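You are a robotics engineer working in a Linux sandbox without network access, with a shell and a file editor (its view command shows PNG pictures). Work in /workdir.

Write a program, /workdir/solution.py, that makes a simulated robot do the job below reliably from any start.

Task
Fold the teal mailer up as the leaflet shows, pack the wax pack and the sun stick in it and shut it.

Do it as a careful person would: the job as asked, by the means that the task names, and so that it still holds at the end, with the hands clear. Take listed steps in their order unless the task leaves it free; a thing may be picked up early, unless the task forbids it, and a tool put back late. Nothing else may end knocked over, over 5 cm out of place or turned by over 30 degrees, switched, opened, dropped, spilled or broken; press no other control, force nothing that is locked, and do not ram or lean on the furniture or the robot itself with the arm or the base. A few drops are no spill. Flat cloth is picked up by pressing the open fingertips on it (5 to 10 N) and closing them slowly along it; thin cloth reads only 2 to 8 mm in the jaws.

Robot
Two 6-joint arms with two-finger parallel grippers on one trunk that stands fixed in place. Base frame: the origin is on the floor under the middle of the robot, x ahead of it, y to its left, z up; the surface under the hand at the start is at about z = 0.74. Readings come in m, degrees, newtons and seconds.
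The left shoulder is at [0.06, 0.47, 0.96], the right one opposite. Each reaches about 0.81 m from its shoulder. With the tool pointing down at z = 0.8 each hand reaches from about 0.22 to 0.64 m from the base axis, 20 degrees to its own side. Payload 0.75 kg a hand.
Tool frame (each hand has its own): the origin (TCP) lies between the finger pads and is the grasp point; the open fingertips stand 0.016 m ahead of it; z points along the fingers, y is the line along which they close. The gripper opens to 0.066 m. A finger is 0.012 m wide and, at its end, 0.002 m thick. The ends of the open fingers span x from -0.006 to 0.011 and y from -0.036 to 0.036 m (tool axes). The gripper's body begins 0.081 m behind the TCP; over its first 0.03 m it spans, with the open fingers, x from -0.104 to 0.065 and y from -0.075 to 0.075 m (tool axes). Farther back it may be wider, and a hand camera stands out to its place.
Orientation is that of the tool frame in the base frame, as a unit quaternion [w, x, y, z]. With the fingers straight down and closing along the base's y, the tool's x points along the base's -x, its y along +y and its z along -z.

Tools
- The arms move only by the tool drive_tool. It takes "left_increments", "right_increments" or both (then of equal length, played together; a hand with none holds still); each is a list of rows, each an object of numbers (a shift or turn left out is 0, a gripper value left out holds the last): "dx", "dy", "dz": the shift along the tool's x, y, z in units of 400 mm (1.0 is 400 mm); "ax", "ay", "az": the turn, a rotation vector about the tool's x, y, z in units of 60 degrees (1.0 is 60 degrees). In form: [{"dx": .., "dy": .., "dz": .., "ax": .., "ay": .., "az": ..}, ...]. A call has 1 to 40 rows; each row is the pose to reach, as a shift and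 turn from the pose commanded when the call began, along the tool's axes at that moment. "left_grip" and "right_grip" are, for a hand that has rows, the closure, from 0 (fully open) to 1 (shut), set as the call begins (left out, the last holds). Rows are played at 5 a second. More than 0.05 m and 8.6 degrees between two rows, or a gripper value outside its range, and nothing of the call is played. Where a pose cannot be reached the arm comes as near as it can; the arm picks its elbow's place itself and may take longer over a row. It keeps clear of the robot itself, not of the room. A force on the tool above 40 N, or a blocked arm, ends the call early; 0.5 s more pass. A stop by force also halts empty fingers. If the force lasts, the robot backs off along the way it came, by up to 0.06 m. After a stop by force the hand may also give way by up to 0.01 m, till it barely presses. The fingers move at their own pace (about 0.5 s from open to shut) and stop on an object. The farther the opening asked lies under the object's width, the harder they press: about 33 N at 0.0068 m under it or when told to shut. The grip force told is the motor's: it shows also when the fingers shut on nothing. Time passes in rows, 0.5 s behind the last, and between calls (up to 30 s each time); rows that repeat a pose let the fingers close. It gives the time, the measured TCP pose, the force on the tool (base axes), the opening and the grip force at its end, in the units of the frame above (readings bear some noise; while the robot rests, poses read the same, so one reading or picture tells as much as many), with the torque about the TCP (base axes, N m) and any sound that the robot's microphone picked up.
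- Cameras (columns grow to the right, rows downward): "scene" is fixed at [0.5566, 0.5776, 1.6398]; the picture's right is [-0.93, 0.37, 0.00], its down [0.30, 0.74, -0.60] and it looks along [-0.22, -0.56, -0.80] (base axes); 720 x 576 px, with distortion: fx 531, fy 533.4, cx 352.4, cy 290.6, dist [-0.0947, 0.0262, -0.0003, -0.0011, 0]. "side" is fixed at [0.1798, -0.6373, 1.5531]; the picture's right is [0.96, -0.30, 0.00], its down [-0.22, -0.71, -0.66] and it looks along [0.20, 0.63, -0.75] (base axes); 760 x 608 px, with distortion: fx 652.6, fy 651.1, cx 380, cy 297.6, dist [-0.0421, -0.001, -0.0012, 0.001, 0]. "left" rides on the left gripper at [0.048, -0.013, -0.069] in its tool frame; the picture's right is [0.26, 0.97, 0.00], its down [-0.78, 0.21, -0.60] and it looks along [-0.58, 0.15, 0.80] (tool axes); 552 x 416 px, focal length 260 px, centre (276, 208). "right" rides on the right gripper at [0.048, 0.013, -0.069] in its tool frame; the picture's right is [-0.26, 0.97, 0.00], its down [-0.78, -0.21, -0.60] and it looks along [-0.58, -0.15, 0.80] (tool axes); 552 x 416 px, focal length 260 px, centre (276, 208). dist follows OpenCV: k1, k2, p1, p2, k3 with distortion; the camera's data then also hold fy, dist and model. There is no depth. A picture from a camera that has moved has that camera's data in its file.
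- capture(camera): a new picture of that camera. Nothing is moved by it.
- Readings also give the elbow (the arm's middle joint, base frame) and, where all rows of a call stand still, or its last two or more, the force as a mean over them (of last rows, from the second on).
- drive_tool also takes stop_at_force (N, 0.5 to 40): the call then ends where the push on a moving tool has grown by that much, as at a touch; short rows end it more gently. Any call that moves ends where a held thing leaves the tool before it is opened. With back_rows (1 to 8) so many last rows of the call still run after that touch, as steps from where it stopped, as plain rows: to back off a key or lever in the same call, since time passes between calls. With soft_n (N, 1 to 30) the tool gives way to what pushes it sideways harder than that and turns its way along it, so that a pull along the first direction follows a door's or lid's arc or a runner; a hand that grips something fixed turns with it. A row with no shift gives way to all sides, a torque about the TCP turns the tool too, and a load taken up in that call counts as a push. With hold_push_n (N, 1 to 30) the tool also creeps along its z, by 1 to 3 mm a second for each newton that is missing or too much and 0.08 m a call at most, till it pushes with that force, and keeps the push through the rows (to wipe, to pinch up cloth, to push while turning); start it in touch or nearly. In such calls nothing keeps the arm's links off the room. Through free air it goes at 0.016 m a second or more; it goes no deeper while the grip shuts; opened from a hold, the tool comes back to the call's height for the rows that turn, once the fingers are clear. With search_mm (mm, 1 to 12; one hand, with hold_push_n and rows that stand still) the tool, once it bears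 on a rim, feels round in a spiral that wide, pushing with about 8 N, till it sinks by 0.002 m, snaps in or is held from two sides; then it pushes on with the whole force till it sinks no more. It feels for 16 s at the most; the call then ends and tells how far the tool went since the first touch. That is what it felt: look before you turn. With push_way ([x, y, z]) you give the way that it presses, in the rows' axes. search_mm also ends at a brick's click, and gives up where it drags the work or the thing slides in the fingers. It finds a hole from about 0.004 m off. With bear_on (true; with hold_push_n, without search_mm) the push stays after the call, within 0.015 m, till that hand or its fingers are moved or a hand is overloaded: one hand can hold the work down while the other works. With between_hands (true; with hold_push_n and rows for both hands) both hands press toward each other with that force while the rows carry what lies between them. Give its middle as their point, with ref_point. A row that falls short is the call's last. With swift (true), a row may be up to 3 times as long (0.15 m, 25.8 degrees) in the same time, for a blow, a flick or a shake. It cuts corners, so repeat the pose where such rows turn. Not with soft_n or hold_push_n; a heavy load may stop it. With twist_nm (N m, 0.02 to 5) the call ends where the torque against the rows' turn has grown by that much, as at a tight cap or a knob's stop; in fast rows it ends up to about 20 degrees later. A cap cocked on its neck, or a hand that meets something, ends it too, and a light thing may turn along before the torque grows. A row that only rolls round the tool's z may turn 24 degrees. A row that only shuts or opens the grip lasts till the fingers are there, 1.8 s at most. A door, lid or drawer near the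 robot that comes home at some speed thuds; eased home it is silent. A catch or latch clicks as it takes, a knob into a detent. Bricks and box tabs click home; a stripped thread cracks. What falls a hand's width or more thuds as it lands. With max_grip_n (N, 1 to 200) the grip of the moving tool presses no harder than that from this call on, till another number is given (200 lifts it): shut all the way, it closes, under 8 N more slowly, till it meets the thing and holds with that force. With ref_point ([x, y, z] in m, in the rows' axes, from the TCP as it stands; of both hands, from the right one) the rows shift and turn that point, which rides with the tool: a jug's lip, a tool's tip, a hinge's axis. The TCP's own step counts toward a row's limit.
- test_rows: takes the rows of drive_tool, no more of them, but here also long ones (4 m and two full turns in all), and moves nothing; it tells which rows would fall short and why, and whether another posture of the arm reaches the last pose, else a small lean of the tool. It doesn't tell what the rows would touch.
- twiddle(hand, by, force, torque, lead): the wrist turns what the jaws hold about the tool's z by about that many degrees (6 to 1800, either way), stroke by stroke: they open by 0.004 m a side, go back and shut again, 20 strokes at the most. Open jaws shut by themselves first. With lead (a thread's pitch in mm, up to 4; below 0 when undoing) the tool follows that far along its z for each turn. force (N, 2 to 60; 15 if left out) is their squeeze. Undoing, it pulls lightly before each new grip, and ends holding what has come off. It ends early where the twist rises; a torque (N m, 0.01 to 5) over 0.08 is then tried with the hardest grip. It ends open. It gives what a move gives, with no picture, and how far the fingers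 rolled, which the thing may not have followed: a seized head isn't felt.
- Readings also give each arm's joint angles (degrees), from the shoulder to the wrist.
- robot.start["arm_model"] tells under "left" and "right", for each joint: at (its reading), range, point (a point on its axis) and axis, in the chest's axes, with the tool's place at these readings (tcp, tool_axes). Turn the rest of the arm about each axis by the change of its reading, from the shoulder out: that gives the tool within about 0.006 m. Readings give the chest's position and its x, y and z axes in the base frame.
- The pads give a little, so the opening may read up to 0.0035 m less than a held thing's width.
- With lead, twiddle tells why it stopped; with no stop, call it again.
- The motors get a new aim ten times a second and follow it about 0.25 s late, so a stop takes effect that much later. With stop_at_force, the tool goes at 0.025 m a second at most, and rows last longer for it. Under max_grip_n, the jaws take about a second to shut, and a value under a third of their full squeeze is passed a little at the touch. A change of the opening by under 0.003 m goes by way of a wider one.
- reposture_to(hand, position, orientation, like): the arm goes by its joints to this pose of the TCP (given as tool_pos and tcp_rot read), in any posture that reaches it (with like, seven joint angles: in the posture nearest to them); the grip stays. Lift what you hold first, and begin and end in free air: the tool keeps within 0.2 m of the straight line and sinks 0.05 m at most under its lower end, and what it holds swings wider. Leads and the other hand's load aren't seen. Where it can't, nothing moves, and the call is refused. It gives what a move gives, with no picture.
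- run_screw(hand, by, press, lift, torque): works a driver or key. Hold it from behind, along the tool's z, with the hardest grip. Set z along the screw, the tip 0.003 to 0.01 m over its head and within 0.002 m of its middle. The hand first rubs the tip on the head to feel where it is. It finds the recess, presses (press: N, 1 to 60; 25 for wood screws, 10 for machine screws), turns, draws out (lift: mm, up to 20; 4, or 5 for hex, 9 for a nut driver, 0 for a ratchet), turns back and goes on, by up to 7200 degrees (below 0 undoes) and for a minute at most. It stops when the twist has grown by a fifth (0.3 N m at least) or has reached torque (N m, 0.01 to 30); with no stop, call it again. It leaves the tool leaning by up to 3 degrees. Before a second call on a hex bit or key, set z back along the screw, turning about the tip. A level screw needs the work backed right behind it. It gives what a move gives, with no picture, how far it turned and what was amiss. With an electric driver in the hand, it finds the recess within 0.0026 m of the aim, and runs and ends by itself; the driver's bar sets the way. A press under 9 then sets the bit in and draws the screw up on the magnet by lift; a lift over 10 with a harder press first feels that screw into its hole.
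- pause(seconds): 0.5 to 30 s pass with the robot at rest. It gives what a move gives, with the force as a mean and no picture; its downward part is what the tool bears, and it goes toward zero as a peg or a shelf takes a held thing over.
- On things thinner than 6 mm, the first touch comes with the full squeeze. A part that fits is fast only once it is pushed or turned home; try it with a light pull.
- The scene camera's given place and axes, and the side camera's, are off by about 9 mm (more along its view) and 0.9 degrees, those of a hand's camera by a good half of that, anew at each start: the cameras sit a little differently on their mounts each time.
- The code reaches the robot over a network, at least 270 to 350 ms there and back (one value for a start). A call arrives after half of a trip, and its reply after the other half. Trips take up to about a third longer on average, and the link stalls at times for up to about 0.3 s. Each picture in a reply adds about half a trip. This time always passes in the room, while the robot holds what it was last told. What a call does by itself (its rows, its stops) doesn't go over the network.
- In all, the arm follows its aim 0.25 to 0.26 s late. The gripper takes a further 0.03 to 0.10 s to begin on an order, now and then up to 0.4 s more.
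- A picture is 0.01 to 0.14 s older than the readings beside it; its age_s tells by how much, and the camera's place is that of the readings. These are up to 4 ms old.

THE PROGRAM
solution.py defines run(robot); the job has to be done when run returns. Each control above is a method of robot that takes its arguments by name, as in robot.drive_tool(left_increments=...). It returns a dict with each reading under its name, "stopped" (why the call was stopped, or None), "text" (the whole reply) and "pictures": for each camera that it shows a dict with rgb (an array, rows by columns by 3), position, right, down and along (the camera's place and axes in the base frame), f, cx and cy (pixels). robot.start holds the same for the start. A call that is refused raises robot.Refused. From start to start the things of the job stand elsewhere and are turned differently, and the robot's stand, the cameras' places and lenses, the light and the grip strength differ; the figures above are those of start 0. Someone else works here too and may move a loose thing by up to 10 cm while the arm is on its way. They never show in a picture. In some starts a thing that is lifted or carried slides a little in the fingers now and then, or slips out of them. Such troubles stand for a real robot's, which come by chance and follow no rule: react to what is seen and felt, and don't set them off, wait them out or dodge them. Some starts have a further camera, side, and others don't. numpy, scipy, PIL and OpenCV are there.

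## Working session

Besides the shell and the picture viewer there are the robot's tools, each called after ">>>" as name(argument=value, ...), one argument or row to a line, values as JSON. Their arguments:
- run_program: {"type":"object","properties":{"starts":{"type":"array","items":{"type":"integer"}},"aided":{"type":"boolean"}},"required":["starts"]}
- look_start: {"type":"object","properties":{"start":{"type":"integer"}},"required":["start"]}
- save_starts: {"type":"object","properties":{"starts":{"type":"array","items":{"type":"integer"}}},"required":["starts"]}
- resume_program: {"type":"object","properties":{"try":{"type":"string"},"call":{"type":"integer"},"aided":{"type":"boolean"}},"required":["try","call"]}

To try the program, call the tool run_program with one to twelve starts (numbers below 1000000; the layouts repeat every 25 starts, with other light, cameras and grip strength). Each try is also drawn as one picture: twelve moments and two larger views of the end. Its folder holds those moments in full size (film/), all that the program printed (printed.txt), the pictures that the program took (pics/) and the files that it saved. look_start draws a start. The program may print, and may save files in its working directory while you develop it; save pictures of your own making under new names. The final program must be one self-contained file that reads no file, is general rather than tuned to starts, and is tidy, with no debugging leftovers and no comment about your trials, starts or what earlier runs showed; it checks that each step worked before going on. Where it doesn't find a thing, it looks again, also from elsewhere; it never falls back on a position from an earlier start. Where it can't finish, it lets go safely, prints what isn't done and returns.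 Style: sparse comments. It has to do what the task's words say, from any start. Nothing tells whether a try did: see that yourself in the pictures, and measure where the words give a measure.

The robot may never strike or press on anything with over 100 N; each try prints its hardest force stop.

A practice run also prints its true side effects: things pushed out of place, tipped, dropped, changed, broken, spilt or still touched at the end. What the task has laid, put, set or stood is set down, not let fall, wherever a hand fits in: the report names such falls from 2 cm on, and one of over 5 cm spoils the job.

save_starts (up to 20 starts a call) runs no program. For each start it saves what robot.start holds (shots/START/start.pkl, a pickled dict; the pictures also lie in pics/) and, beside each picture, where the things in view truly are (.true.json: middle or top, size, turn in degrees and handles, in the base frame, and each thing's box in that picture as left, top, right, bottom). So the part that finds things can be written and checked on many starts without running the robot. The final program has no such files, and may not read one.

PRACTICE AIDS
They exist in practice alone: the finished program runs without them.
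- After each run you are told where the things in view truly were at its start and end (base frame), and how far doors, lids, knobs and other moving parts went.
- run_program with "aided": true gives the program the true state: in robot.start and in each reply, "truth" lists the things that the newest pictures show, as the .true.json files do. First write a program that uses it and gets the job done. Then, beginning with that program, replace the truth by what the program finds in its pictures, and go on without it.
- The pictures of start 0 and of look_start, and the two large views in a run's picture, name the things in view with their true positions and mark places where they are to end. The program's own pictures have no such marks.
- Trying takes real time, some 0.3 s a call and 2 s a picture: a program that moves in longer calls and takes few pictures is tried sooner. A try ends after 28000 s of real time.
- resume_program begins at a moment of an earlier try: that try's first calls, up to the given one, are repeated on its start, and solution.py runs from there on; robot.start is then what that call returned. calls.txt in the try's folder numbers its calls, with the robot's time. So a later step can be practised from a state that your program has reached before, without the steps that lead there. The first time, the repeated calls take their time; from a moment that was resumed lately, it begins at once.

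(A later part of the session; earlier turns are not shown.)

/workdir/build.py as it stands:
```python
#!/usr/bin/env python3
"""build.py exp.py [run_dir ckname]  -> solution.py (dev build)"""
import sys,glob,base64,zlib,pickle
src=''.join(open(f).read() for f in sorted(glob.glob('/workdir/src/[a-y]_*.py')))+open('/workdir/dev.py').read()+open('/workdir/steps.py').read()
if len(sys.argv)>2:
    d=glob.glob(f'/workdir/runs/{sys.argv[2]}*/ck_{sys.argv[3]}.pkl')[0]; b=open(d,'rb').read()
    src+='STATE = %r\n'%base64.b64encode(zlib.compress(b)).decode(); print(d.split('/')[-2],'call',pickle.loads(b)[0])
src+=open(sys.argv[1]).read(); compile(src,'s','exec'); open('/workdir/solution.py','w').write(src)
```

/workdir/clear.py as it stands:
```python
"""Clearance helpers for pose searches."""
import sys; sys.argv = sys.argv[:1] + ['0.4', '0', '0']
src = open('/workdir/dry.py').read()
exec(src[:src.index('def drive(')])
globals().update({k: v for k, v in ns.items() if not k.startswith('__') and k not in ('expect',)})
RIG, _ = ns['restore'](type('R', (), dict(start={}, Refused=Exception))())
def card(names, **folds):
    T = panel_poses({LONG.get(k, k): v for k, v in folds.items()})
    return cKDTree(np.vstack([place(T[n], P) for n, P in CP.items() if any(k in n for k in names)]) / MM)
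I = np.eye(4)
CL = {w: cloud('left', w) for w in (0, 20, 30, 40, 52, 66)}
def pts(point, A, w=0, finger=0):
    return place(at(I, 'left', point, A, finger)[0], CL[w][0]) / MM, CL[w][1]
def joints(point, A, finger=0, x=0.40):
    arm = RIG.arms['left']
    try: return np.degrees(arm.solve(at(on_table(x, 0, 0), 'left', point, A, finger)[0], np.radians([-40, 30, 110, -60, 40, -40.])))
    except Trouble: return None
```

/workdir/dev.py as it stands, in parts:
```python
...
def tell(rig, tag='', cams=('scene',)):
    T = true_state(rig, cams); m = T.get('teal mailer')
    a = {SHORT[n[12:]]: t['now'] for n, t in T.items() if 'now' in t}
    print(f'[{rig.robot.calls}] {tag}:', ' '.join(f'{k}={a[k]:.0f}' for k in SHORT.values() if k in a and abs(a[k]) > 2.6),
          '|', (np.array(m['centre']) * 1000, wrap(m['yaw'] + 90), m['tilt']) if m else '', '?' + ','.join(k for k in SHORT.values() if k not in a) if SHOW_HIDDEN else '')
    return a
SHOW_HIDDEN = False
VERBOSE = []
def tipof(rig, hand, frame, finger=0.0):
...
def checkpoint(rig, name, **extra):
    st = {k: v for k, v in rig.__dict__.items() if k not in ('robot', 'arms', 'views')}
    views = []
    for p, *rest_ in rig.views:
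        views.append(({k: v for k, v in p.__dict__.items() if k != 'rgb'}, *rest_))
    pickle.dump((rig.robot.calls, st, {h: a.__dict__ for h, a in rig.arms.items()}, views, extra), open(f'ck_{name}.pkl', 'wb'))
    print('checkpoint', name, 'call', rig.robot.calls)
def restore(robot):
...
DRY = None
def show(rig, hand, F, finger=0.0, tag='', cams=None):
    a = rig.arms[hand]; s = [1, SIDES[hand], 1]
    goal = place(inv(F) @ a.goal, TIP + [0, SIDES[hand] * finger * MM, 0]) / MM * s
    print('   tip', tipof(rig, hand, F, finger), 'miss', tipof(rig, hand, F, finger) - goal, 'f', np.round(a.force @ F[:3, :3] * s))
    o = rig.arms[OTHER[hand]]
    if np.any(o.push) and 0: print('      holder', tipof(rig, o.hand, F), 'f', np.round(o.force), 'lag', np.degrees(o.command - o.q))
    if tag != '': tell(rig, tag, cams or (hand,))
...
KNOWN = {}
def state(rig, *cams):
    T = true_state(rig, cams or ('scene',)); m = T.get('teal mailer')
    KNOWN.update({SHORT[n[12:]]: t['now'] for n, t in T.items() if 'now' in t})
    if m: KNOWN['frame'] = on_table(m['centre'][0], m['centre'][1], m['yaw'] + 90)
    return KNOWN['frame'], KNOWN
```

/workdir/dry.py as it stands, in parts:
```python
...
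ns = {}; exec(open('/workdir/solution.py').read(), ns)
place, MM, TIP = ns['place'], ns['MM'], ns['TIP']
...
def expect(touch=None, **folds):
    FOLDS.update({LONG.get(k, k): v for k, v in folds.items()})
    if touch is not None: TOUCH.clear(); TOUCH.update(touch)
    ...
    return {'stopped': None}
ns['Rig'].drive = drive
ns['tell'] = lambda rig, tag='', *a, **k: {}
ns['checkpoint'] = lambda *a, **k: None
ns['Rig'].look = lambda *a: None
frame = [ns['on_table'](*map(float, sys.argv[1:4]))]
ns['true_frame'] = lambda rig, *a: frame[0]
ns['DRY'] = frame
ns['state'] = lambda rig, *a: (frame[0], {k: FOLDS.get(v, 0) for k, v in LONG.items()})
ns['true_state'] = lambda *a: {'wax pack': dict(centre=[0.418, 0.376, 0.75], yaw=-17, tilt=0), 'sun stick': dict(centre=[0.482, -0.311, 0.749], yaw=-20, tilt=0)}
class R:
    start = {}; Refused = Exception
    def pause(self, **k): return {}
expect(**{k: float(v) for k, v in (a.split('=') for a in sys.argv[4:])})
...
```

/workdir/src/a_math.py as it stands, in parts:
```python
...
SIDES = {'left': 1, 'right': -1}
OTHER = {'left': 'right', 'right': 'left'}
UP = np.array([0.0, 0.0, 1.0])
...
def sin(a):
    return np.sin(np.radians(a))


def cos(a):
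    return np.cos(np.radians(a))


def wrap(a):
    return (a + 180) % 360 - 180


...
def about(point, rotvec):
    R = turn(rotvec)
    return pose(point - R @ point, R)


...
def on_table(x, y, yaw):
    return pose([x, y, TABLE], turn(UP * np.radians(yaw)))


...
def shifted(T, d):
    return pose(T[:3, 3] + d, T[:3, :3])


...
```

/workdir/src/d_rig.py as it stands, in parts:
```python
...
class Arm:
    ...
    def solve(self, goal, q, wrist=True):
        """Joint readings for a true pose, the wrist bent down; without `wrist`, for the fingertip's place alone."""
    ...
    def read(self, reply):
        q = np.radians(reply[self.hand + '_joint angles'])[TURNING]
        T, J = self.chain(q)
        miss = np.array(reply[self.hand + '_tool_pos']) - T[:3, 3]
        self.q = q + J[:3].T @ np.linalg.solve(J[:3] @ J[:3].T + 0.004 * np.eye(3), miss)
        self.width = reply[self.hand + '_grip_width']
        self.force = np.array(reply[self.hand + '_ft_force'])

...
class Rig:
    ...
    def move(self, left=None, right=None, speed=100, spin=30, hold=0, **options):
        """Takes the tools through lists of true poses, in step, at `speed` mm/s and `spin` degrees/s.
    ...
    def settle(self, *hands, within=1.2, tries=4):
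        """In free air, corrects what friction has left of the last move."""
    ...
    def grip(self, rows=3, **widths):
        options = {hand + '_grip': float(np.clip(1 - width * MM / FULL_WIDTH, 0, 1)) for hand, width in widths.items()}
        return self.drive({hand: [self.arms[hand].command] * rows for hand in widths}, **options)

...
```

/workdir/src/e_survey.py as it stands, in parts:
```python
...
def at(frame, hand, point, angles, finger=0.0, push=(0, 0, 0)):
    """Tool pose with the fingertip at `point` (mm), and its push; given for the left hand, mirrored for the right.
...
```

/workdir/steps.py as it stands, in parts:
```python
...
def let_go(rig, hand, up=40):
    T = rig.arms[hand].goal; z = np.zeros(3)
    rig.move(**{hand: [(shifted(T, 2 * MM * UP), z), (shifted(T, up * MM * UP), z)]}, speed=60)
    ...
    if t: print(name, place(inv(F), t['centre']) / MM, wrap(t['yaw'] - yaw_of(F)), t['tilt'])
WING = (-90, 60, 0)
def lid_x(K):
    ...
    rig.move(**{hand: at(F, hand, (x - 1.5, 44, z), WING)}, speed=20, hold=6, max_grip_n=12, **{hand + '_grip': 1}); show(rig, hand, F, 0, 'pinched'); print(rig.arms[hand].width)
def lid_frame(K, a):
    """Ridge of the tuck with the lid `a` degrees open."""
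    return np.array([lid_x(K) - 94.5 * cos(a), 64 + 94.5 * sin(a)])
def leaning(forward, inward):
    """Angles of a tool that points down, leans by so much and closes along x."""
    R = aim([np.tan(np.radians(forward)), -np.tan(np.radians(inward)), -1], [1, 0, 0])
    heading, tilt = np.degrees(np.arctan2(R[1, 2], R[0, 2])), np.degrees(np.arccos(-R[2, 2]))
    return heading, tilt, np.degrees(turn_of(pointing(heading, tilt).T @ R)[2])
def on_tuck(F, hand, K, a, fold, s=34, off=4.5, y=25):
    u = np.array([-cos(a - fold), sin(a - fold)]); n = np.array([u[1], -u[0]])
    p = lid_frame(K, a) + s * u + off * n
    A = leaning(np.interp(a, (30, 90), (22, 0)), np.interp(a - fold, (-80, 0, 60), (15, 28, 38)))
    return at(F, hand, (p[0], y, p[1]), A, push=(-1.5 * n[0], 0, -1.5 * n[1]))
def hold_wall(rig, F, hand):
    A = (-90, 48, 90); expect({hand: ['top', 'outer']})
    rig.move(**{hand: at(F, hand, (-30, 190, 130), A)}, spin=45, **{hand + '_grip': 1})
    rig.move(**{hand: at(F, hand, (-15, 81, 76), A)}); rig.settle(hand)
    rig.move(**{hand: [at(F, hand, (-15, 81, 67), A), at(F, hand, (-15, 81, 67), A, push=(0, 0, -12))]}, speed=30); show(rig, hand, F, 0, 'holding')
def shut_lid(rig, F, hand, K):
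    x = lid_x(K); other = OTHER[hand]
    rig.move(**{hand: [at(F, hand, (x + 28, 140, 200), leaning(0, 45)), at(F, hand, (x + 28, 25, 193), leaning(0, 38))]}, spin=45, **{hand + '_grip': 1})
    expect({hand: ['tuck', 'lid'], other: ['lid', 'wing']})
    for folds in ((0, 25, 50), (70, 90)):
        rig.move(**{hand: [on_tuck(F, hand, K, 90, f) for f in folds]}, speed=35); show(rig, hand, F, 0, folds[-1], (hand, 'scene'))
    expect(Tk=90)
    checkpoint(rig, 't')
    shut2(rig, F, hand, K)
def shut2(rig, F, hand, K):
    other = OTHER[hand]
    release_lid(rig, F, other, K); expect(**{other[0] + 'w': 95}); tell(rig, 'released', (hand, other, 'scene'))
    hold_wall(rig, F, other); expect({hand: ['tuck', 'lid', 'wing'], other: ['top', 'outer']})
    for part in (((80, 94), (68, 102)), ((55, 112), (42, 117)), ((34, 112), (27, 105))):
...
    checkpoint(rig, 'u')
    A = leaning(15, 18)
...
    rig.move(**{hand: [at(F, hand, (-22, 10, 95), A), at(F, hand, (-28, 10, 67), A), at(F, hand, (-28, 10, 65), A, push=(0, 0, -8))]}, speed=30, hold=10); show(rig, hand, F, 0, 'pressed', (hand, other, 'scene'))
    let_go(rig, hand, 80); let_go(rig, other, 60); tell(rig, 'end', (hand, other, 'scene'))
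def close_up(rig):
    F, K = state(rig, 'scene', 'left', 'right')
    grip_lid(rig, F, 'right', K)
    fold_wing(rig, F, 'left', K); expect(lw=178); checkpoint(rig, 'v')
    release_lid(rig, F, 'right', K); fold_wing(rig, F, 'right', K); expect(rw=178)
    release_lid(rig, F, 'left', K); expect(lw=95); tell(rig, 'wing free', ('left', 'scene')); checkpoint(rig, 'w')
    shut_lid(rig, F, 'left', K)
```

View /workdir/tmp/m.png

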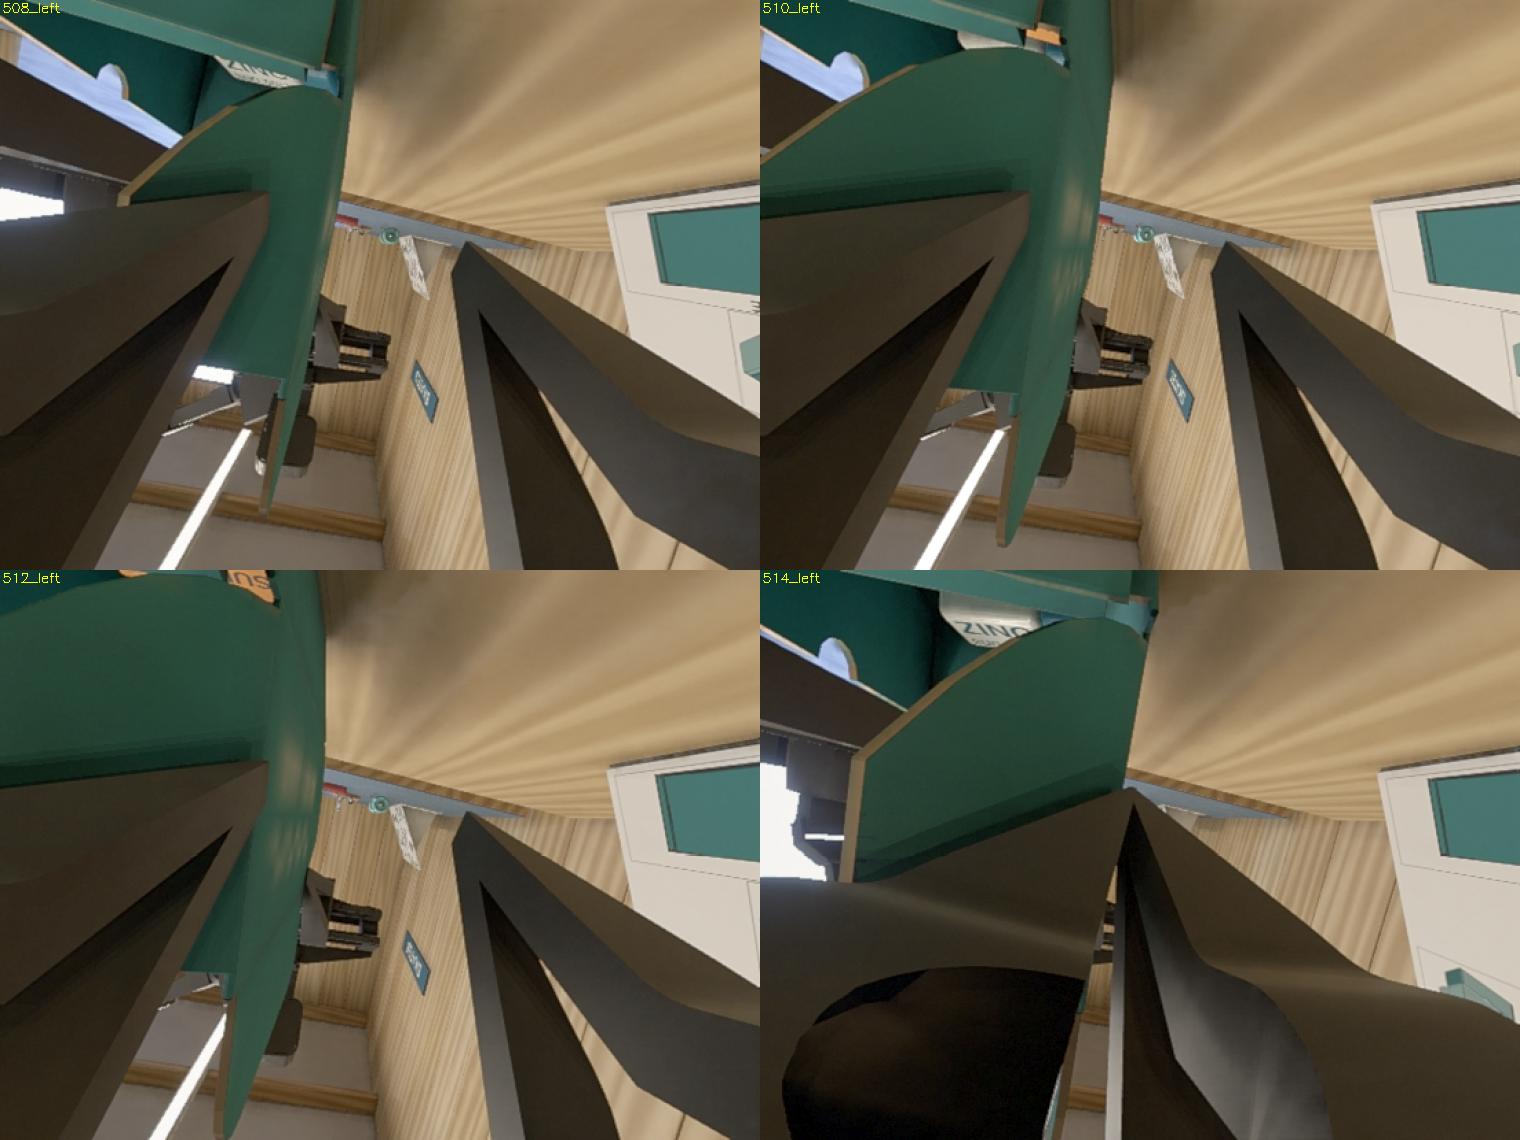

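```bash
cd /workdir; python3 - <<'E'
s=open('steps.py').read()
old=s[s.index("WING = (-90, 60, 0)"):s.index("def lid_frame")]
s=s.replace(old,'''WING = (-90, 67, 0)
def lid_x(K):
    return 49 + 63 * cos(K['B'])
def bear(rig, hand, force):
    rig.move(**{hand: (rig.arms[hand].goal, -force * UP)})
def grip_lid(rig, F, hand, K):
    x = lid_x(K); expect({hand: ['lid', 'tuck']}); A = (-90, 52, 0)
    rig.move(**{hand: [at(F, hand, (-20, 230, 170), (-80, 45, 0)), at(F, hand, (x, 150, 190), A)]}, spin=45, **{hand + '_grip': 0.1})
    rig.move(**{hand: [at(F, hand, (x, 70, 170), A), at(F, hand, (x, 10, 151), A)]}, speed=80); rig.settle(hand, within=2)
    rig.grip(**{hand: 0}); bear(rig, hand, 15); show(rig, hand, F, 0, 'lid held'); print(rig.arms[hand].width)
def release_lid(rig, F, hand, K):
    bear(rig, hand, 0); T = rig.arms[hand].goal; rig.grip(**{hand: 50}, rows=2)
    rig.move(**{hand: [(shifted(T, F[:3, :3] @ [0, SIDES[hand] * 0.07, 0.025]), 0 * UP), at(F, hand, (lid_x(K), 160, 185), WING)]})
def on_wing(F, hand, K, a, w, s=40):
    return at(F, hand, (lid_x(K) - s * sin(a) + 3.6 * cos(a) - 1.2, 72 + s * cos(a) + 3.5 * sin(a), 112), WING, -w / 2, (-cos(a), -sin(a), 0))
def release_wing(rig, F, hand, K):
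    bear(rig, hand, 0); w = 60
    rig.move(**{hand: on_wing(F, hand, K, 130, w)}, speed=60, **{hand + '_grip': 1 - w / 66})
    rig.move(**{hand: [on_wing(F, hand, K, 95, w), on_wing(F, hand, K, 60, w), at(F, hand, (lid_x(K) - 5, 170, 150), WING)]})
def fold_wing(rig, F, hand, K):
    x = lid_x(K); w = 56; z = 112
    expect({hand: ['lid', 'wing']})
    rig.move(**{hand: at(F, hand, (x + 22, 170, 150), WING, -w / 2)}, spin=45, **{hand + '_grip': 1 - w / 66})
    rig.move(**{hand: at(F, hand, (x + 18, 112, z), WING, -w / 2)}); rig.settle(hand, within=2); show(rig, hand, F, -w / 2, 'behind')
    for angles in ((0, 25, 50), (75, 100), (125, 150, 165)):
        rig.move(**{hand: [on_wing(F, hand, K, a, w) for a in angles]}, speed=40); show(rig, hand, F, -w / 2, angles[-1])
    rig.move(**{hand: at(F, hand, (x - 1.5, 32, z), WING)}, speed=45, hold=4, **{hand + '_grip': 1}); bear(rig, hand, 15); show(rig, hand, F, 0, 'pinched'); print(rig.arms[hand].width)
''')
s=s.replace("release_lid(rig, F, other, K); expect(**{other[0] + 'w': 95})","release_wing(rig, F, other, K); expect(**{other[0] + 'w': 95})")
s=s.replace("release_lid(rig, F, 'left', K); expect(lw=95)","release_wing(rig, F, 'left', K); expect(lw=95)")
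s=s.replace("""    release_lid(rig, F, 'right', K); fold_wing(rig, F, 'right', K)""","""    if rig.arms['left'].width < 0.002 and not DRY: return
    release_lid(rig, F, 'right', K); F, K = state(rig, 'right', 'scene'); fold_wing(rig, F, 'right', K)""")
s=s.replace("    shut_lid(rig, F, 'left', K)","    F, K = state(rig, 'left', 'scene'); shut_lid(rig, F, 'left', K)")
s=s.replace("    hold_wall(rig, F, other); expect","    F, K = state(rig, other, 'scene'); hold_wall(rig, F, other); expect")
open('steps.py','w').write(s)
d=open('dev.py').read()
d=d.replace("if k in a and abs(a[k]) > 2.6)","if k in a and abs(a[k]) > 2.6 and k not in QUIET)").replace("SHOW_HIDDEN = False","SHOW_HIDDEN = False\nQUIET = []")
d=d.replace("(np.array(m['centre']) * 1000, wrap(m['yaw'] + 90), m['tilt']) if m else ''","f\"{m['centre'][0] * 1000:.0f} {m['centre'][1] * 1000:.0f} {wrap(m['yaw'] + 90):.0f}/{m['tilt']}\" if m else ''")
open('dev.py','w').write(d)
E
cat > x18.py <<'E'
def run(robot):
    rig, _ = restore(robot)
    KNOWN.update(F=88, B=84); QUIET.extend('lfe lbe rfe rbe lo li ro ri'.split())
    close_up(rig)
E
./build.py x18.py 039 p; ./dry.py 0.397 -0.003 -4 B=84 Lid=6 F=88 lfe=87 lbe=90 rfe=90 rbe=90 ro=90 rt=90 ri=90 lo=90 lt=90 li=90 | grep '!' | cut -c1-250
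```

```text
039_start6 call 443
  !bear:943 r:finger-right wing 6.6 2
  !fold_wing:965 l:finger-tuck 1.0 0
  !bear:943 l:finger-tuck 5.9 1
  !bear:943 r:finger-lid 1.1 1; r:finger-tuck 1.0 2
  !fold_wing:965 r:finger-tuck 1.5 1
  !bear:943 r:finger-tuck 5.9 1
  !bear:943 l:finger-left wing 0.7 1; l:finger-lid 0.6 1; l:finger-tuck 3.1 2
  !shut_lid:986 l:finger-tuck 6.7 9
  !bear:943 r:finger-tuck 1.8 2
  !hold_wall:983 r:finger-right front ear 6.0 4
  !shut2:998 l:finger-front 3.5 4
  !shut2:1002 l:finger-front 1.2 11
```

```bash
cd /workdir; sed -i "s/3.5 \* sin(a), 112)/3.5 * sin(a), 106)/; s/w = 56; z = 112/w = 56; z = 106/" steps.py; ./build.py x18.py 039 p
```

```text
039_start6 call 443
```

>>> resume_program(
  try="runs/039_start6",
  call=443,
  aided=true,
)

```text
start 6: the program ran to its end; ended at 878 s after 98 calls; force stops 0; side effects: none; picture: runs/040_start6/film.png
truly, at the start (base frame, m): teal mailer middle [0.37, 0.003, 0.741], turned -113.0 degrees; wax pack middle [0.418, 0.376, 0.75], turned -17.0 degrees; teal mailer inside top [0.373, 0.001, 0.743], turned -113.0 degrees; sun stick middle [0.482, -0.311, 0.749], turned -20.0 degrees; teal mailer right outer wall middle [0.325, -0.103, 0.741], turned to -0.0 degrees (shut 90.0, open 0.0); teal mailer right wall top middle [0.312, -0.135, 0.741], turned to -0.0 degrees (shut 90.0, open 0.0); teal mailer right back ear middle [0.403, -0.121, 0.741], turned to 0.0 degrees (shut 90.0, open 0.0); teal mailer right inner wall middle [0.298, -0.167, 0.741], turned to -0.0 degrees (shut 90.0, open 0.0); teal mailer right front ear middle [0.258, -0.06, 0.741], turned to -0.0 degrees (shut 90.0, open 0.0); teal mailer back wall middle [0.444, -0.029, 0.741], turned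 to -0.0 degrees (shut 90.0, open 0.0); teal mailer right lid wing middle [0.479, -0.147, 0.741], turned to 0.0 degrees (shut 90.0, open 0.0); teal mailer front wall middle [0.296, 0.034, 0.741], turned to 0.0 degrees (shut 90.0, open 0.0); teal mailer left front ear middle [0.336, 0.127, 0.741], turned to -0.0 degrees (shut 90.0, open 0.0); teal mailer lid middle [0.517, -0.059, 0.741], turned to -0.0 degrees (shut 90.0, open 0.0); teal mailer left outer wall middle [0.414, 0.109, 0.741], turned to -0.0 degrees (shut 90.0, open 0.0); teal mailer left wall top middle [0.428, 0.141, 0.741], turned to -0.0 degrees (shut 90.0, open 0.0)
truly, at the end (base frame, m): teal mailer middle [0.366, -0.003, 0.741], turned -70.0 degrees; wax pack middle [0.367, 0.012, 0.753], turned -161.0 degrees; sun stick middle [0.387, -0.041, 0.752], turned 27.0 degrees; teal mailer tuck flap middle [0.322, -0.019, 0.883], turned to 4.3 degrees (shut 90.0, open 0.0); teal mailer lid middle [0.377, 0.001, 0.836], turned to 48.0 degrees (shut 90.0, open 0.0); teal mailer right lid wing middle [0.386, -0.067, 0.818], turned to 103.3 degrees (shut 90.0, open 0.0); teal mailer right wall top middle [0.393, -0.079, 0.805], turned to 79.6 degrees (shut 90.0, open 0.0); teal mailer left lid wing middle [0.341, 0.059, 0.818], turned to 103.2 degrees (shut 90.0, open 0.0); teal mailer right inner wall middle [0.391, -0.075, 0.775], turned to 99.6 degrees (shut 90.0, open 0.0); teal mailer right outer wall middle [0.394, -0.082, 0.773], turned to 89.6 degrees (shut 90.0, open 0.0); teal mailer left wall top middle [0.339, 0.072, 0.805], turned to 81.0 degrees (shut 90.0, open 0.0); teal mailer back wall middle [0.411, 0.013, 0.773], turned to 91.2 degrees (shut 90.0, open 0.0); teal mailer front wall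 middle [0.319, -0.02, 0.773], turned to 88.4 degrees (shut 90.0, open 0.0); teal mailer left inner wall middle [0.34, 0.069, 0.775], turned to 98.2 degrees (shut 90.0, open 0.0); teal mailer left outer wall middle [0.338, 0.075, 0.773], turned to 89.6 degrees (shut 90.0, open 0.0); teal mailer left back ear middle [0.364, 0.081, 0.771], turned to 89.4 degrees (shut 90.0, open 0.0)
truly, parts that move: teal mailer right outer wall turns from 90 (shut) to 0 (open) degrees: -0 at the start, -0 to 89.7 on the way, 89.6 at the end; teal mailer right wall top turns from 90 (shut) to 0 (open) degrees: -0 at the start, -0 to 79.6 on the way, 79.6 at the end; teal mailer right back ear turns from 90 (shut) to 0 (open) degrees: 0 at the start, 0 to 89.4 on the way, 89.4 at the end; teal mailer right inner wall turns from 90 (shut) to 0 (open) degrees: -0 at the start, -0 to 100.1 on the way, 99.6 at the end; teal mailer right front ear turns from 90 (shut) to 0 (open) degrees: -0 at the start, -0 to 89.4 on the way, 89.4 at the end; teal mailer back wall turns from 90 (shut) to 0 (open) degrees: -0 at the start, -0 to 91.2 on the way, 91.2 at the end; teal mailer right lid wing turns from 90 (shut) to 0 (open) degrees: 0 at the start, 0 to 172 on the way, 103.3 at the end; teal mailer front wall turns from 90 (shut) to 0 (open) degrees: 0 at the start, 0 to 89.2 on the way, 88.4 at the end
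.1 101.8 101.9] miss [ 2.1  1.4 -4.1] f [11. -1. -6.]
[461] 50: B=84 Lid=6 lt=81 lw=51 rt=79 | 400 -2 -5/0 
   tip [ 17.1  69.7 104. ] miss [ 2.7  1.2 -2. ] f [-8.  5.  2.]
[463] 100: F=89 B=84 Lid=6 lt=81 lw=99 rt=79 | 400 -2 -5/0 
   tip [ 40.8  35.  103.1] miss [ 0.2  0.7 -2.9] f [-10.   4.   4.]
[465] 165: B=84 Lid=8 lt=81 lw=159 rt=79 | 400 -2 -5/1 
   tip [53.4 32.  99. ] miss [-0.7 -0.  -7. ] f [-2. -0. 17.]
[468] pinched: F=89 B=84 Lid=6 lt=81 lw=172 rt=79 | 399 -2 -5/0 
0.0079
checkpoint v call 468
   tip [ 74.6 111.  106.8] miss [ 1.4 -1.   0.8] f [ 6. -4. -4.]
[478] behind: B=84 Lid=6 lt=81 lw=172 rt=79 | 399 -3 -5/0 
   tip [ 28.2 101.  104.7] miss [ 2.4  0.6 -1.3] f [10. -3. -5.]
[480] 50: B=84 Lid=6 lt=81 lw=172 rt=79 rw=47 | 399 -3 -5/0 
   tip [ 16.2  69.6 105.1] miss [ 2.1  1.  -0.9] f [-4.  7.  3.]
[482] 100: B=84 Lid=6 lt=81 lw=172 rt=79 rw=99 | 399 -3 -5/0 
   tip [ 40.4  34.5 104. ] miss [ 0.1  0.2 -2. ] f [-9.  5.  3.]
[484] 165: B=84 Lid=7 lt=81 lw=172 rt=79 rw=164 | 399 -3 -5/1 
   tip [ 50.4  30.6 101.2] miss [-3.3 -1.4 -4.8] f [ 2. -1. 16.]
[487] pinched: B=84 Lid=7 lt=81 lw=172 rt=79 rw=172 | 399 -3 -5/1 
0.0078
[492] wing free: F=88 B=84 Lid=7 lt=81 lw=104 rt=79 rw=172 | 399 -3 -5/1 
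checkpoint w call 492
   tip [ 37.   29.3 179.5] miss [ 4.8  4.3 -4.3] f [14. -7.  0.]
[498] 50: F=88 B=84 Lid=20 Tk=13 lt=81 lw=104 rt=79 rw=172 | 399 -2 -5/3 
   tip [ 31.9  31.3 165.8] miss [10.5  6.3  2.8] f [-5.  7.  4.]
[501] 90: F=88 B=84 Lid=25 Tk=15 lt=81 lw=103 rt=79 rw=172 | 399 -2 -4/4 
checkpoint t call 501
[507] released: F=88 B=87 Lid=16 Tk=6 lt=81 lw=103 rt=79 rw=103 | 397 -2 6/0 
   tip [-16.8  81.9  64.8] miss [-1.8  0.9 -2.2] f [-2.  1. 15.]
[516] holding: F=88 B=88 Lid=16 Tk=6 lt=81 lw=103 rt=80 rw=103 | 397 -2 6/0 
   tip [ -4.9  29.1 134.8] miss [ 9.3  4.1 -1.6] f [ 8. -8.  0.]
[520] (68, 102): F=88 B=91 Lid=35 Tk=4 lt=81 lw=103 rt=80 rw=103 | 395 -2 8/0 
   tip [-22.6  28.4  96.4] miss [8.8 3.4 0.8] f [2. 1. 5.]
[524] (42, 117): F=88 Lid=65 Tk=4 lt=81 lw=103 rt=80 rw=103 | 395 -2 8/0 
   tip [-28.9  28.7  80.2] miss [14.8  3.7  5.6] f [ 3. -0. 10.]
[528] (27, 105): F=88 Lid=78 Tk=4 lt=81 lw=103 rt=80 rw=105 | 395 -2 8/0 
checkpoint u call 528
[532] free: F=88 B=91 Lid=44 Tk=4 lt=81 lw=103 rt=80 rw=103 | 373 -2 18/0 
   tip [-23.2  10.   73.7] miss [4.8 0.  8.7] f [-1.  5. 20.]
[536] pressed: F=88 B=91 Lid=80 Tk=4 lt=81 lw=103 rt=80 rw=111 | 373 -3 18/0 
[541] end: F=88 B=91 Lid=48 Tk=4 lt=81 lw=103 rt=80 rw=103 | 366 -3 20/0
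```

```bash
cd /workdir; python3 - <<'E'
s=open('steps.py').read()
old=s[s.index("def shut_lid"):]
s=s.replace(old,'''def fold_tuck(rig, F, hand, K):
    x = lid_x(K); A = (-90, TT, 0)
    def turned(fold, y=49, z=191):
        T, push = at(F, hand, (x, y, z), A)
        return about(place(F, np.array([x, 0, 158.5]) * MM), -F[:3, 1] * np.radians(fold)) @ T, push
    bear(rig, hand, 0); expect({hand: ['tuck'], OTHER[hand]: ['lid', 'wing']})
    rig.move(**{hand: [at(F, hand, (x, 60, 185), (-90, 60, 0)), turned(0)]}, **{hand + '_grip': 0.6}); rig.settle(hand, within=2)
    rig.grip(**{hand: 0})
    for folds in ((20, 40, 60), (80, 100, 118)):
        rig.move(**{hand: [turned(f) for f in folds]}, spin=40); show(rig, hand, F, 0, folds[-1], (hand, 'scene'))
    rig.move(**{hand: [turned(f) for f in (100, 85, 70)]}, spin=40); rig.grip(**{hand: 30}, rows=2)
    rig.move(**{hand: turned(70, 120, 205)}); expect(Tk=68); tell(rig, 'tuck', (hand, 'scene'))
TT = 76
def shut_lid(rig, F, hand, K):
    other = OTHER[hand]
    hold_wall(rig, F, other); expect({hand: ['tuck'], other: ['top', 'outer']})
    F, K = state(rig, other, 'scene'); a, f = 180 - K['B'] - K['Lid'], K['Tk']
    rig.move(**{hand: [at(F, hand, (20, 150, 215), leaning(0, 45)), on_tuck(F, hand, K, a, f, off=20)]}, spin=45, **{hand + '_grip': 1}); rig.settle(hand, within=2)
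    expect({hand: ['tuck', 'lid', 'wing'], other: ['top', 'outer']})
    for part in (((a, f), (a - 2, 85)), ((80, 98), (68, 104)), ((55, 110), (42, 114)), ((34, 111), (27, 105))):
        rig.move(**{hand: [on_tuck(F, hand, K, a, f) for a, f in part]}, speed=30); show(rig, hand, F, 0, str(part[-1]), (hand, other, 'scene'))
    checkpoint(rig, 'u')
    A = leaning(15, 18)
    rig.move(**{hand: [at(F, hand, (-55, 25, 85), A), at(F, hand, (-45, 25, 135), A), at(F, hand, (-15, 15, 130), A)]}); tell(rig, 'free', (hand, other, 'scene'))
    rig.move(**{hand: [at(F, hand, (-22, 10, 95), A), at(F, hand, (-28, 10, 67), A), at(F, hand, (-28, 10, 65), A, push=(0, 0, -8))]}, speed=30, hold=10); show(rig, hand, F, 0, 'pressed', (hand, other, 'scene'))
    let_go(rig, hand, 80); let_go(rig, other, 60); tell(rig, 'end', (hand, other, 'scene'))
def close_up(rig):
    F, K = state(rig, 'scene', 'left', 'right')
    grip_lid(rig, F, 'right', K)
    fold_wing(rig, F, 'left', K); expect(lw=172); checkpoint(rig, 'v')
    close_up2(rig)
def close_up2(rig):
    F, K = state(rig, 'scene', 'right')
    fold_tuck(rig, F, 'right', K)
    F, K = state(rig, 'right', 'scene'); fold_wing(rig, F, 'right', K); expect({'left': ['wing', 'lid'], 'right': ['wing', 'lid']}, rw=172)
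    release_wing(rig, F, 'right', K); expect(rw=100); release_wing(rig, F, 'left', K); expect(lw=100); tell(rig, 'wings free', ('left', 'scene')); checkpoint(rig, 'w')
    F, K = state(rig, 'left', 'scene'); shut_lid(rig, F, 'left', K)
''')
open('steps.py','w').write(s)
E
sed -i 's/close_up(rig)/expect(lw=172); close_up2(rig)/' x18.py; ./build.py x18.py 040 v; ./dry.py 0.399 -0.003 -5 B=84 Lid=6 F=88 lfe=87 lbe=90 rfe=90 rbe=90 ro=90 rt=90 ri=90 lo=90 lt=90 li=90 | grep '!' | cut -c1-250
```

```text
040_start6 call 468
  !bear:943 r:finger-lid 0.7 0; r:finger-tuck 0.3 2
  !fold_tuck:993 r:finger-right wing 4.0 8
  !fold_wing:965 r:finger-tuck 5.1 5
  !bear:943 r:finger-tuck 1.9 2
  !bear:943 l:finger-tuck 4.1 2
  !hold_wall:983 r:finger-right front ear 6.1 4
  !shut_lid:1004 l:finger-front 3.5 4
  !shut_lid:1008 l:finger-front 1.3 11
```

>>> resume_program(
  try="runs/040_start6",
  call=468,
  aided=true,
)

```text
start 6: the program crashed; ended at 833 s after 28 calls; force stops 0; side effects: guest mailer lid is still touched; guest mailer right dust is still touched; guest mailer left dust is still touched; picture: runs/041_start6/film.png
truly, at the start (base frame, m): teal mailer middle [0.37, 0.003, 0.741], turned -113.0 degrees; wax pack middle [0.418, 0.376, 0.75], turned -17.0 degrees; teal mailer inside top [0.373, 0.001, 0.743], turned -113.0 degrees; sun stick middle [0.482, -0.311, 0.749], turned -20.0 degrees; teal mailer right outer wall middle [0.325, -0.103, 0.741], turned to -0.0 degrees (shut 90.0, open 0.0); teal mailer right wall top middle [0.312, -0.135, 0.741], turned to -0.0 degrees (shut 90.0, open 0.0); teal mailer right back ear middle [0.403, -0.121, 0.741], turned to 0.0 degrees (shut 90.0, open 0.0); teal mailer right inner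 wall middle [0.298, -0.167, 0.741], turned to -0.0 degrees (shut 90.0, open 0.0); teal mailer right front ear middle [0.258, -0.06, 0.741], turned to -0.0 degrees (shut 90.0, open 0.0); teal mailer back wall middle [0.444, -0.029, 0.741], turned to -0.0 degrees (shut 90.0, open 0.0); teal mailer right lid wing middle [0.479, -0.147, 0.741], turned to 0.0 degrees (shut 90.0, open 0.0); teal mailer front wall middle [0.296, 0.034, 0.741], turned to 0.0 degrees (shut 90.0, open 0.0); teal mailer left front ear middle [0.336, 0.127, 0.741], turned to -0.0 degrees (shut 90.0, open 0.0); teal mailer lid middle [0.517, -0.059, 0.741], turned to -0.0 degrees (shut 90.0, open 0.0); teal mailer left outer wall middle [0.414, 0.109, 0.741], turned to -0.0 degrees (shut 90.0, open 0.0); teal mailer left wall top middle [0.428, 0.141, 0.741], turned to -0.0 degrees (shut 90.0, open 0.0)
truly, at the end (base frame, m): teal mailer middle [0.323, -0.022, 0.75], turned -122.0 degrees; wax pack middle [0.358, 0.014, 0.763], turned 148.0 degrees; sun stick middle [0.335, -0.019, 0.761], turned -32.0 degrees; teal mailer left lid wing middle [0.418, 0.026, 0.867], turned to 26.6 degrees (shut 90.0, open 0.0); teal mailer right lid wing middle [0.327, -0.139, 0.861], turned to 2.6 degrees (shut 90.0, open 0.0); teal mailer right wall top middle [0.275, -0.088, 0.812], turned to 79.4 degrees (shut 90.0, open 0.0); teal mailer left back ear middle [0.389, 0.031, 0.786], turned to 89.4 degrees (shut 90.0, open 0.0); teal mailer left wall top middle [0.359, 0.049, 0.814], turned to 81.2 degrees (shut 90.0, open 0.0); teal mailer right back ear middle [0.304, -0.106, 0.784], turned to 89.4 degrees (shut 90.0, open 0.0); teal mailer lid middle [0.378, -0.058, 0.862], turned to -17.5 degrees (shut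 90.0, open 0.0); teal mailer right outer wall middle [0.276, -0.092, 0.78], turned to 89.6 degrees (shut 90.0, open 0.0); teal mailer left inner wall middle [0.36, 0.044, 0.784], turned to 98.1 degrees (shut 90.0, open 0.0); teal mailer right inner wall middle [0.28, -0.086, 0.782], turned to 99.8 degrees (shut 90.0, open 0.0); teal mailer left outer wall middle [0.364, 0.05, 0.782], turned to 89.6 degrees (shut 90.0, open 0.0); teal mailer back wall middle [0.365, -0.049, 0.786], turned to 82.7 degrees (shut 90.0, open 0.0); teal mailer right front ear middle [0.254, -0.074, 0.776], turned to 89.4 degrees (shut 90.0, open 0.0)
truly, parts that move: teal mailer right outer wall turns from 90 (shut) to 0 (open) degrees: -0 at the start, -0 to 89.6 on the way, 89.6 at the end; teal mailer right wall top turns from 90 (shut) to 0 (open) degrees: -0 at the start, -0 to 79.4 on the way, 79.4 at the end; teal mailer right back ear turns from 90 (shut) to 0 (open) degrees: 0 at the start, 0 to 89.4 on the way, 89.4 at the end; teal mailer right inner wall turns from 90 (shut) to 0 (open) degrees: -0 at the start, -0 to 99.9 on the way, 99.8 at the end; teal mailer right front ear turns from 90 (shut) to 0 (open) degrees: -0 at the start, -0 to 89.4 on the way, 89.4 at the end; teal mailer back wall turns from 90 (shut) to 0 (open) degrees: -0 at the start, -0 to 86.8 on the way, 82.7 at the end; teal mailer right lid wing turns from 90 (shut) to 0 (open) degrees: 0 at the start, 0 to 14.9 on the way, 2.6 at the end; teal mailer front wall turns from 90 (shut) to 0 (open) degrees: 0 at the start, 0 to 88.6 on the way, 88.5 at the end
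stopped: stopped in row 17 (right hand): the arm was blocked; the commanded pose is now the measured one
   tip [ 40.   59.1 163.3] miss [0. 0. 0.] f [-1.  0. -0.]
[478] 60: B=87 Lid=-8 Tk=-140 lt=81 lw=162 rt=79 rw=8 | 321 -9 -21/34 
stopped: stopped in row 10 (right hand): the arm was blocked; the commanded pose is now the measured one
   tip [ 46.   75.4 138.6] miss [0. 0. 0.] f [ 0.  1. -0.]
[481] 118: B=86 Lid=-20 Tk=-140 lt=81 lw=109 rt=79 rw=9 | 310 3 -19/46 
stopped: stopped in row 7 (right hand): the arm was blocked; the commanded pose is now the measured one
stopped: stopped in row 5 (right hand): the arm was blocked (hand on something outside); the commanded pose is now the measured one
[486] tuck: B=85 Lid=-22 Tk=-140 lt=81 lw=83 rt=79 rw=5 | 290 -13 -23/54 
   tip [ 72.6 110.8 107.1] miss [-0.3 -1.2  1.1] f [ 2. -4. -7.]
[494] behind: B=83 Lid=-17 lt=81 lw=20 rt=79 | 326 -29 -26/6 
   tip [ 24.2  97.9 106.1] miss [-1.2 -2.5  0.1] f [1. 5. 5.]
[496] 50: B=83 Lid=-18 lt=81 lw=27 rt=79 | 323 -22 -32/6 
Traceback (most recent call last):
  File "solution.py", line 1025, in run
    expect(lw=172); close_up2(rig)
                    ~~~~~~~~~^^^^^
  File "solution.py", line 1018, in close_up2
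    F, K = state(rig, 'right', 'scene'); fold_wing(rig, F, 'right', K); expect({'left': ['wing', 'lid'], 'right': ['wing', 'lid']}, rw=172)
                                         ~~~~~~~~~^^^^^^^^^^^^^^^^^^^^
  File "solution.py", line 964, in fold_wing
    rig.move(**{hand: [on_wing(F, hand, K, a, w) for a in angles]}, speed=40); show(rig, hand, F, -w / 2, angles[-1])
    ~~~~~~~~^^^^^^^^^^^^^^^^^^^^^^^^^^^^^^^^^^^^^^^^^^^^^^^^^^^^^^^^^^^^^^^^^
  File "solution.py", line 473, in move
    ways[hand].append((T, push, arm.solve(T, ways[hand][-1][2])))
                                ~~~~~~~~~^^^^^^^^^^^^^^^^^^^^^^
  File "solution.py", line 380, in solve
    raise Trouble(f'the {self.hand} hand cannot reach {np.round(goal[:3, 3], 3)}')
<run_path>.Trouble: the right hand cannot reach [ 0.3 -0.1  0.9]
```

```bash
cd /workdir; cat > tmp/s3.py <<'E'
exec(open('/workdir/clear.py').read())
arm = RIG.arms['left']; F = on_table(0.399, 0, 0)
for head, tt in ((-90, 76), (-90, 90), (-90, 60)):
  for roll in (0, 180):
    print(tt, roll); q = np.radians([-40, 30, 110, -60, 40, -40.])
    for fold in (0, 30, 60, 90, 118):
        T = about(place(F, np.array([55.6, 0, 158.5]) * MM), -F[:3, 1] * np.radians(fold)) @ at(F, 'left', (55.6, 49, 191), (head, tt, roll))[0]
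        try: q = arm.solve(T, q); print('  ', fold, np.degrees(q).round())
        except Trouble: print('  ', fold, 'no')
print('wing', joints((55, 40, 106), (-90, 67, 0)), joints((55, 10, 151), (-90, 52, 0)), joints((55, 10, 151), (-90, 52, 180)))
E
python3 tmp/s3.py
```

```text
76 0
   0 [  27.   34.   94.   98.   61. -130.]
   30 [  30.   30.  105.  112.   57. -171.]
   60 [ 32.  32. 112. 127.  60. 145.]
   90 [ 33.  38. 113. 136.  70. 107.]
   118 [ 32.  45. 109. 137.  80.  78.]
76 180
   0 [27. 35. 94. 99. 62. 49.]
   30 [ 29.  32. 104. 112.  57.   8.]
   60 [ 31.  33. 110. 126.  61. -34.]
   90 [ 32.  38. 112. 135.  70. -72.]
   118 [  31.   45.  108.  136.   79. -101.]
90 0
   0 [  26.   40.   95.  112.   73. -142.]
   30 no
   60 [ 28.  40. 102. 116.  74. 151.]
   90 [ 28.  42. 103. 117.  75. 119.]
   118 [ 28.  45. 101. 117.  76.  89.]
90 180
   0 [ 26.  42.  95. 112.  73.  37.]
   30 [ 27.  40.  98. 114.  74.   5.]
   60 [ 27.  41. 100. 115.  74. -28.]
   90 [ 28.  43. 101. 116.  75. -60.]
   118 [ 27.  45. 100. 116.  76. -89.]
60 0
   0 [  29.   30.   89.   75.   53. -108.]
   30 [  35.   23.  106.  103.   36. -159.]
   60 [ 39.  25. 118. 148.  43. 134.]
   90 [ 41.  35. 120. 163.  68.  95.]
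   118 [ 39.  48. 113. 160.  87.  69.]
60 180
   0 [29. 31. 89. 76. 53. 71.]
   30 [ 34.  24. 106. 103.  37.  20.]
   60 [ 38.  25. 117. 146.  44. -45.]
   90 [ 40.  35. 119. 161.  68. -85.]
   118 [  38.   48.  113.  159.   87. -110.]
wing [  29.    42.4   90.9   94.3   54.6 -131. ] [ 35.   37.2  79.4  63.6  48.2 -95.4] [34.5 37.3 80.6 64.7 48.  82.7]
```

```bash
cd /workdir; python3 - <<'E'
s=open('steps.py').read()
s=s.replace("WING = (-90, 67, 0)","WING = (-90, 67, 180)").replace("A = (-90, 52, 0)","A = (-90, 52, 180)").replace("at(F, hand, (-20, 230, 170), (-80, 45, 0))","at(F, hand, (-20, 230, 170), (-80, 45, 180))")
s=s.replace("WING, -w / 2","WING, w / 2").replace("show(rig, hand, F, -w / 2, 'behind')","show(rig, hand, F, w / 2, 'behind')").replace("show(rig, hand, F, -w / 2, angles[-1])","show(rig, hand, F, w / 2, angles[-1])")
s=s.replace("A = (-90, TT, 0)","A = (-90, TT, 180)").replace("(x, 60, 185), (-90, 60, 0))","(x, 60, 185), (-90, 60, 180))")
s=s.replace("-1], [1, 0, 0])","-1], [-1, 0, 0])")
s=s.replace("    rig.move(**{hand: turned(70, 120, 205)}); expect(Tk=68)","    rig.move(**{hand: turned(70, 140, 215)}); expect(Tk=68)")
open('steps.py','w').write(s)
d=open('dry.py').read()
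d=d.replace("ns['Rig'].drive = drive","""ns['Rig'].drive = drive
_move = ns['Rig'].move
def move(self, left=None, right=None, **k):
    for (h, a), way in zip(self.arms.items(), (left, right)):
        if way is not None:
            T, q = a.goal, a.aimed
            for B, _ in way if isinstance(way, list) else [way]:
                b = a.solve(B, q); ang = ns['gap'](T, B)[1]; sw = np.degrees(np.abs(b - q))[3:].max()
                if sw > 1.5 * ang + 45: f = sys._getframe(1); print(f'  !{f.f_code.co_name}:{f.f_lineno} {h} SWING {sw:.0f} for {ang:.0f}', np.degrees(q).round(), np.degrees(b).round())
                T, q = B, b
    return _move(self, left, right, **k)
ns['Rig'].move = move""")
open('dry.py','w').write(d)
E
sed -i 's/expect(lw=172); close_up2(rig)/close_up(rig)/' x18.py; ./build.py x18.py 039 p; ./dry.py 0.399 -0.003 -5 B=84 Lid=6 F=88 lfe=87 lbe=90 rfe=90 rbe=90 ro=90 rt=90 ri=90 lo=90 lt=90 li=90 | grep '!' | cut -c1-250
```

```text
039_start6 call 443
  !grip_lid:946 right SWING 192 for 84 [  50.   12.  114.  -18.   44. -119.] [ 20.  -3. 135.  64.  37.  73.]
  !bear:943 r:finger-right wing 4.4 2
  !fold_wing:965 l:finger-tuck 6.2 1
  !bear:943 r:finger-lid 0.8 0; r:finger-tuck 0.6 1
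  !fold_tuck:993 r:finger-right wing 1.8 8
  !bear:943 r:finger-tuck 3.3 2
  !bear:943 l:finger-tuck 3.1 2
  !hold_wall:983 r:finger-right front ear 6.1 4
  !shut_lid:1004 l:finger-front 3.3 4
  !shut_lid:1008 l:finger-front 0.8 11
```

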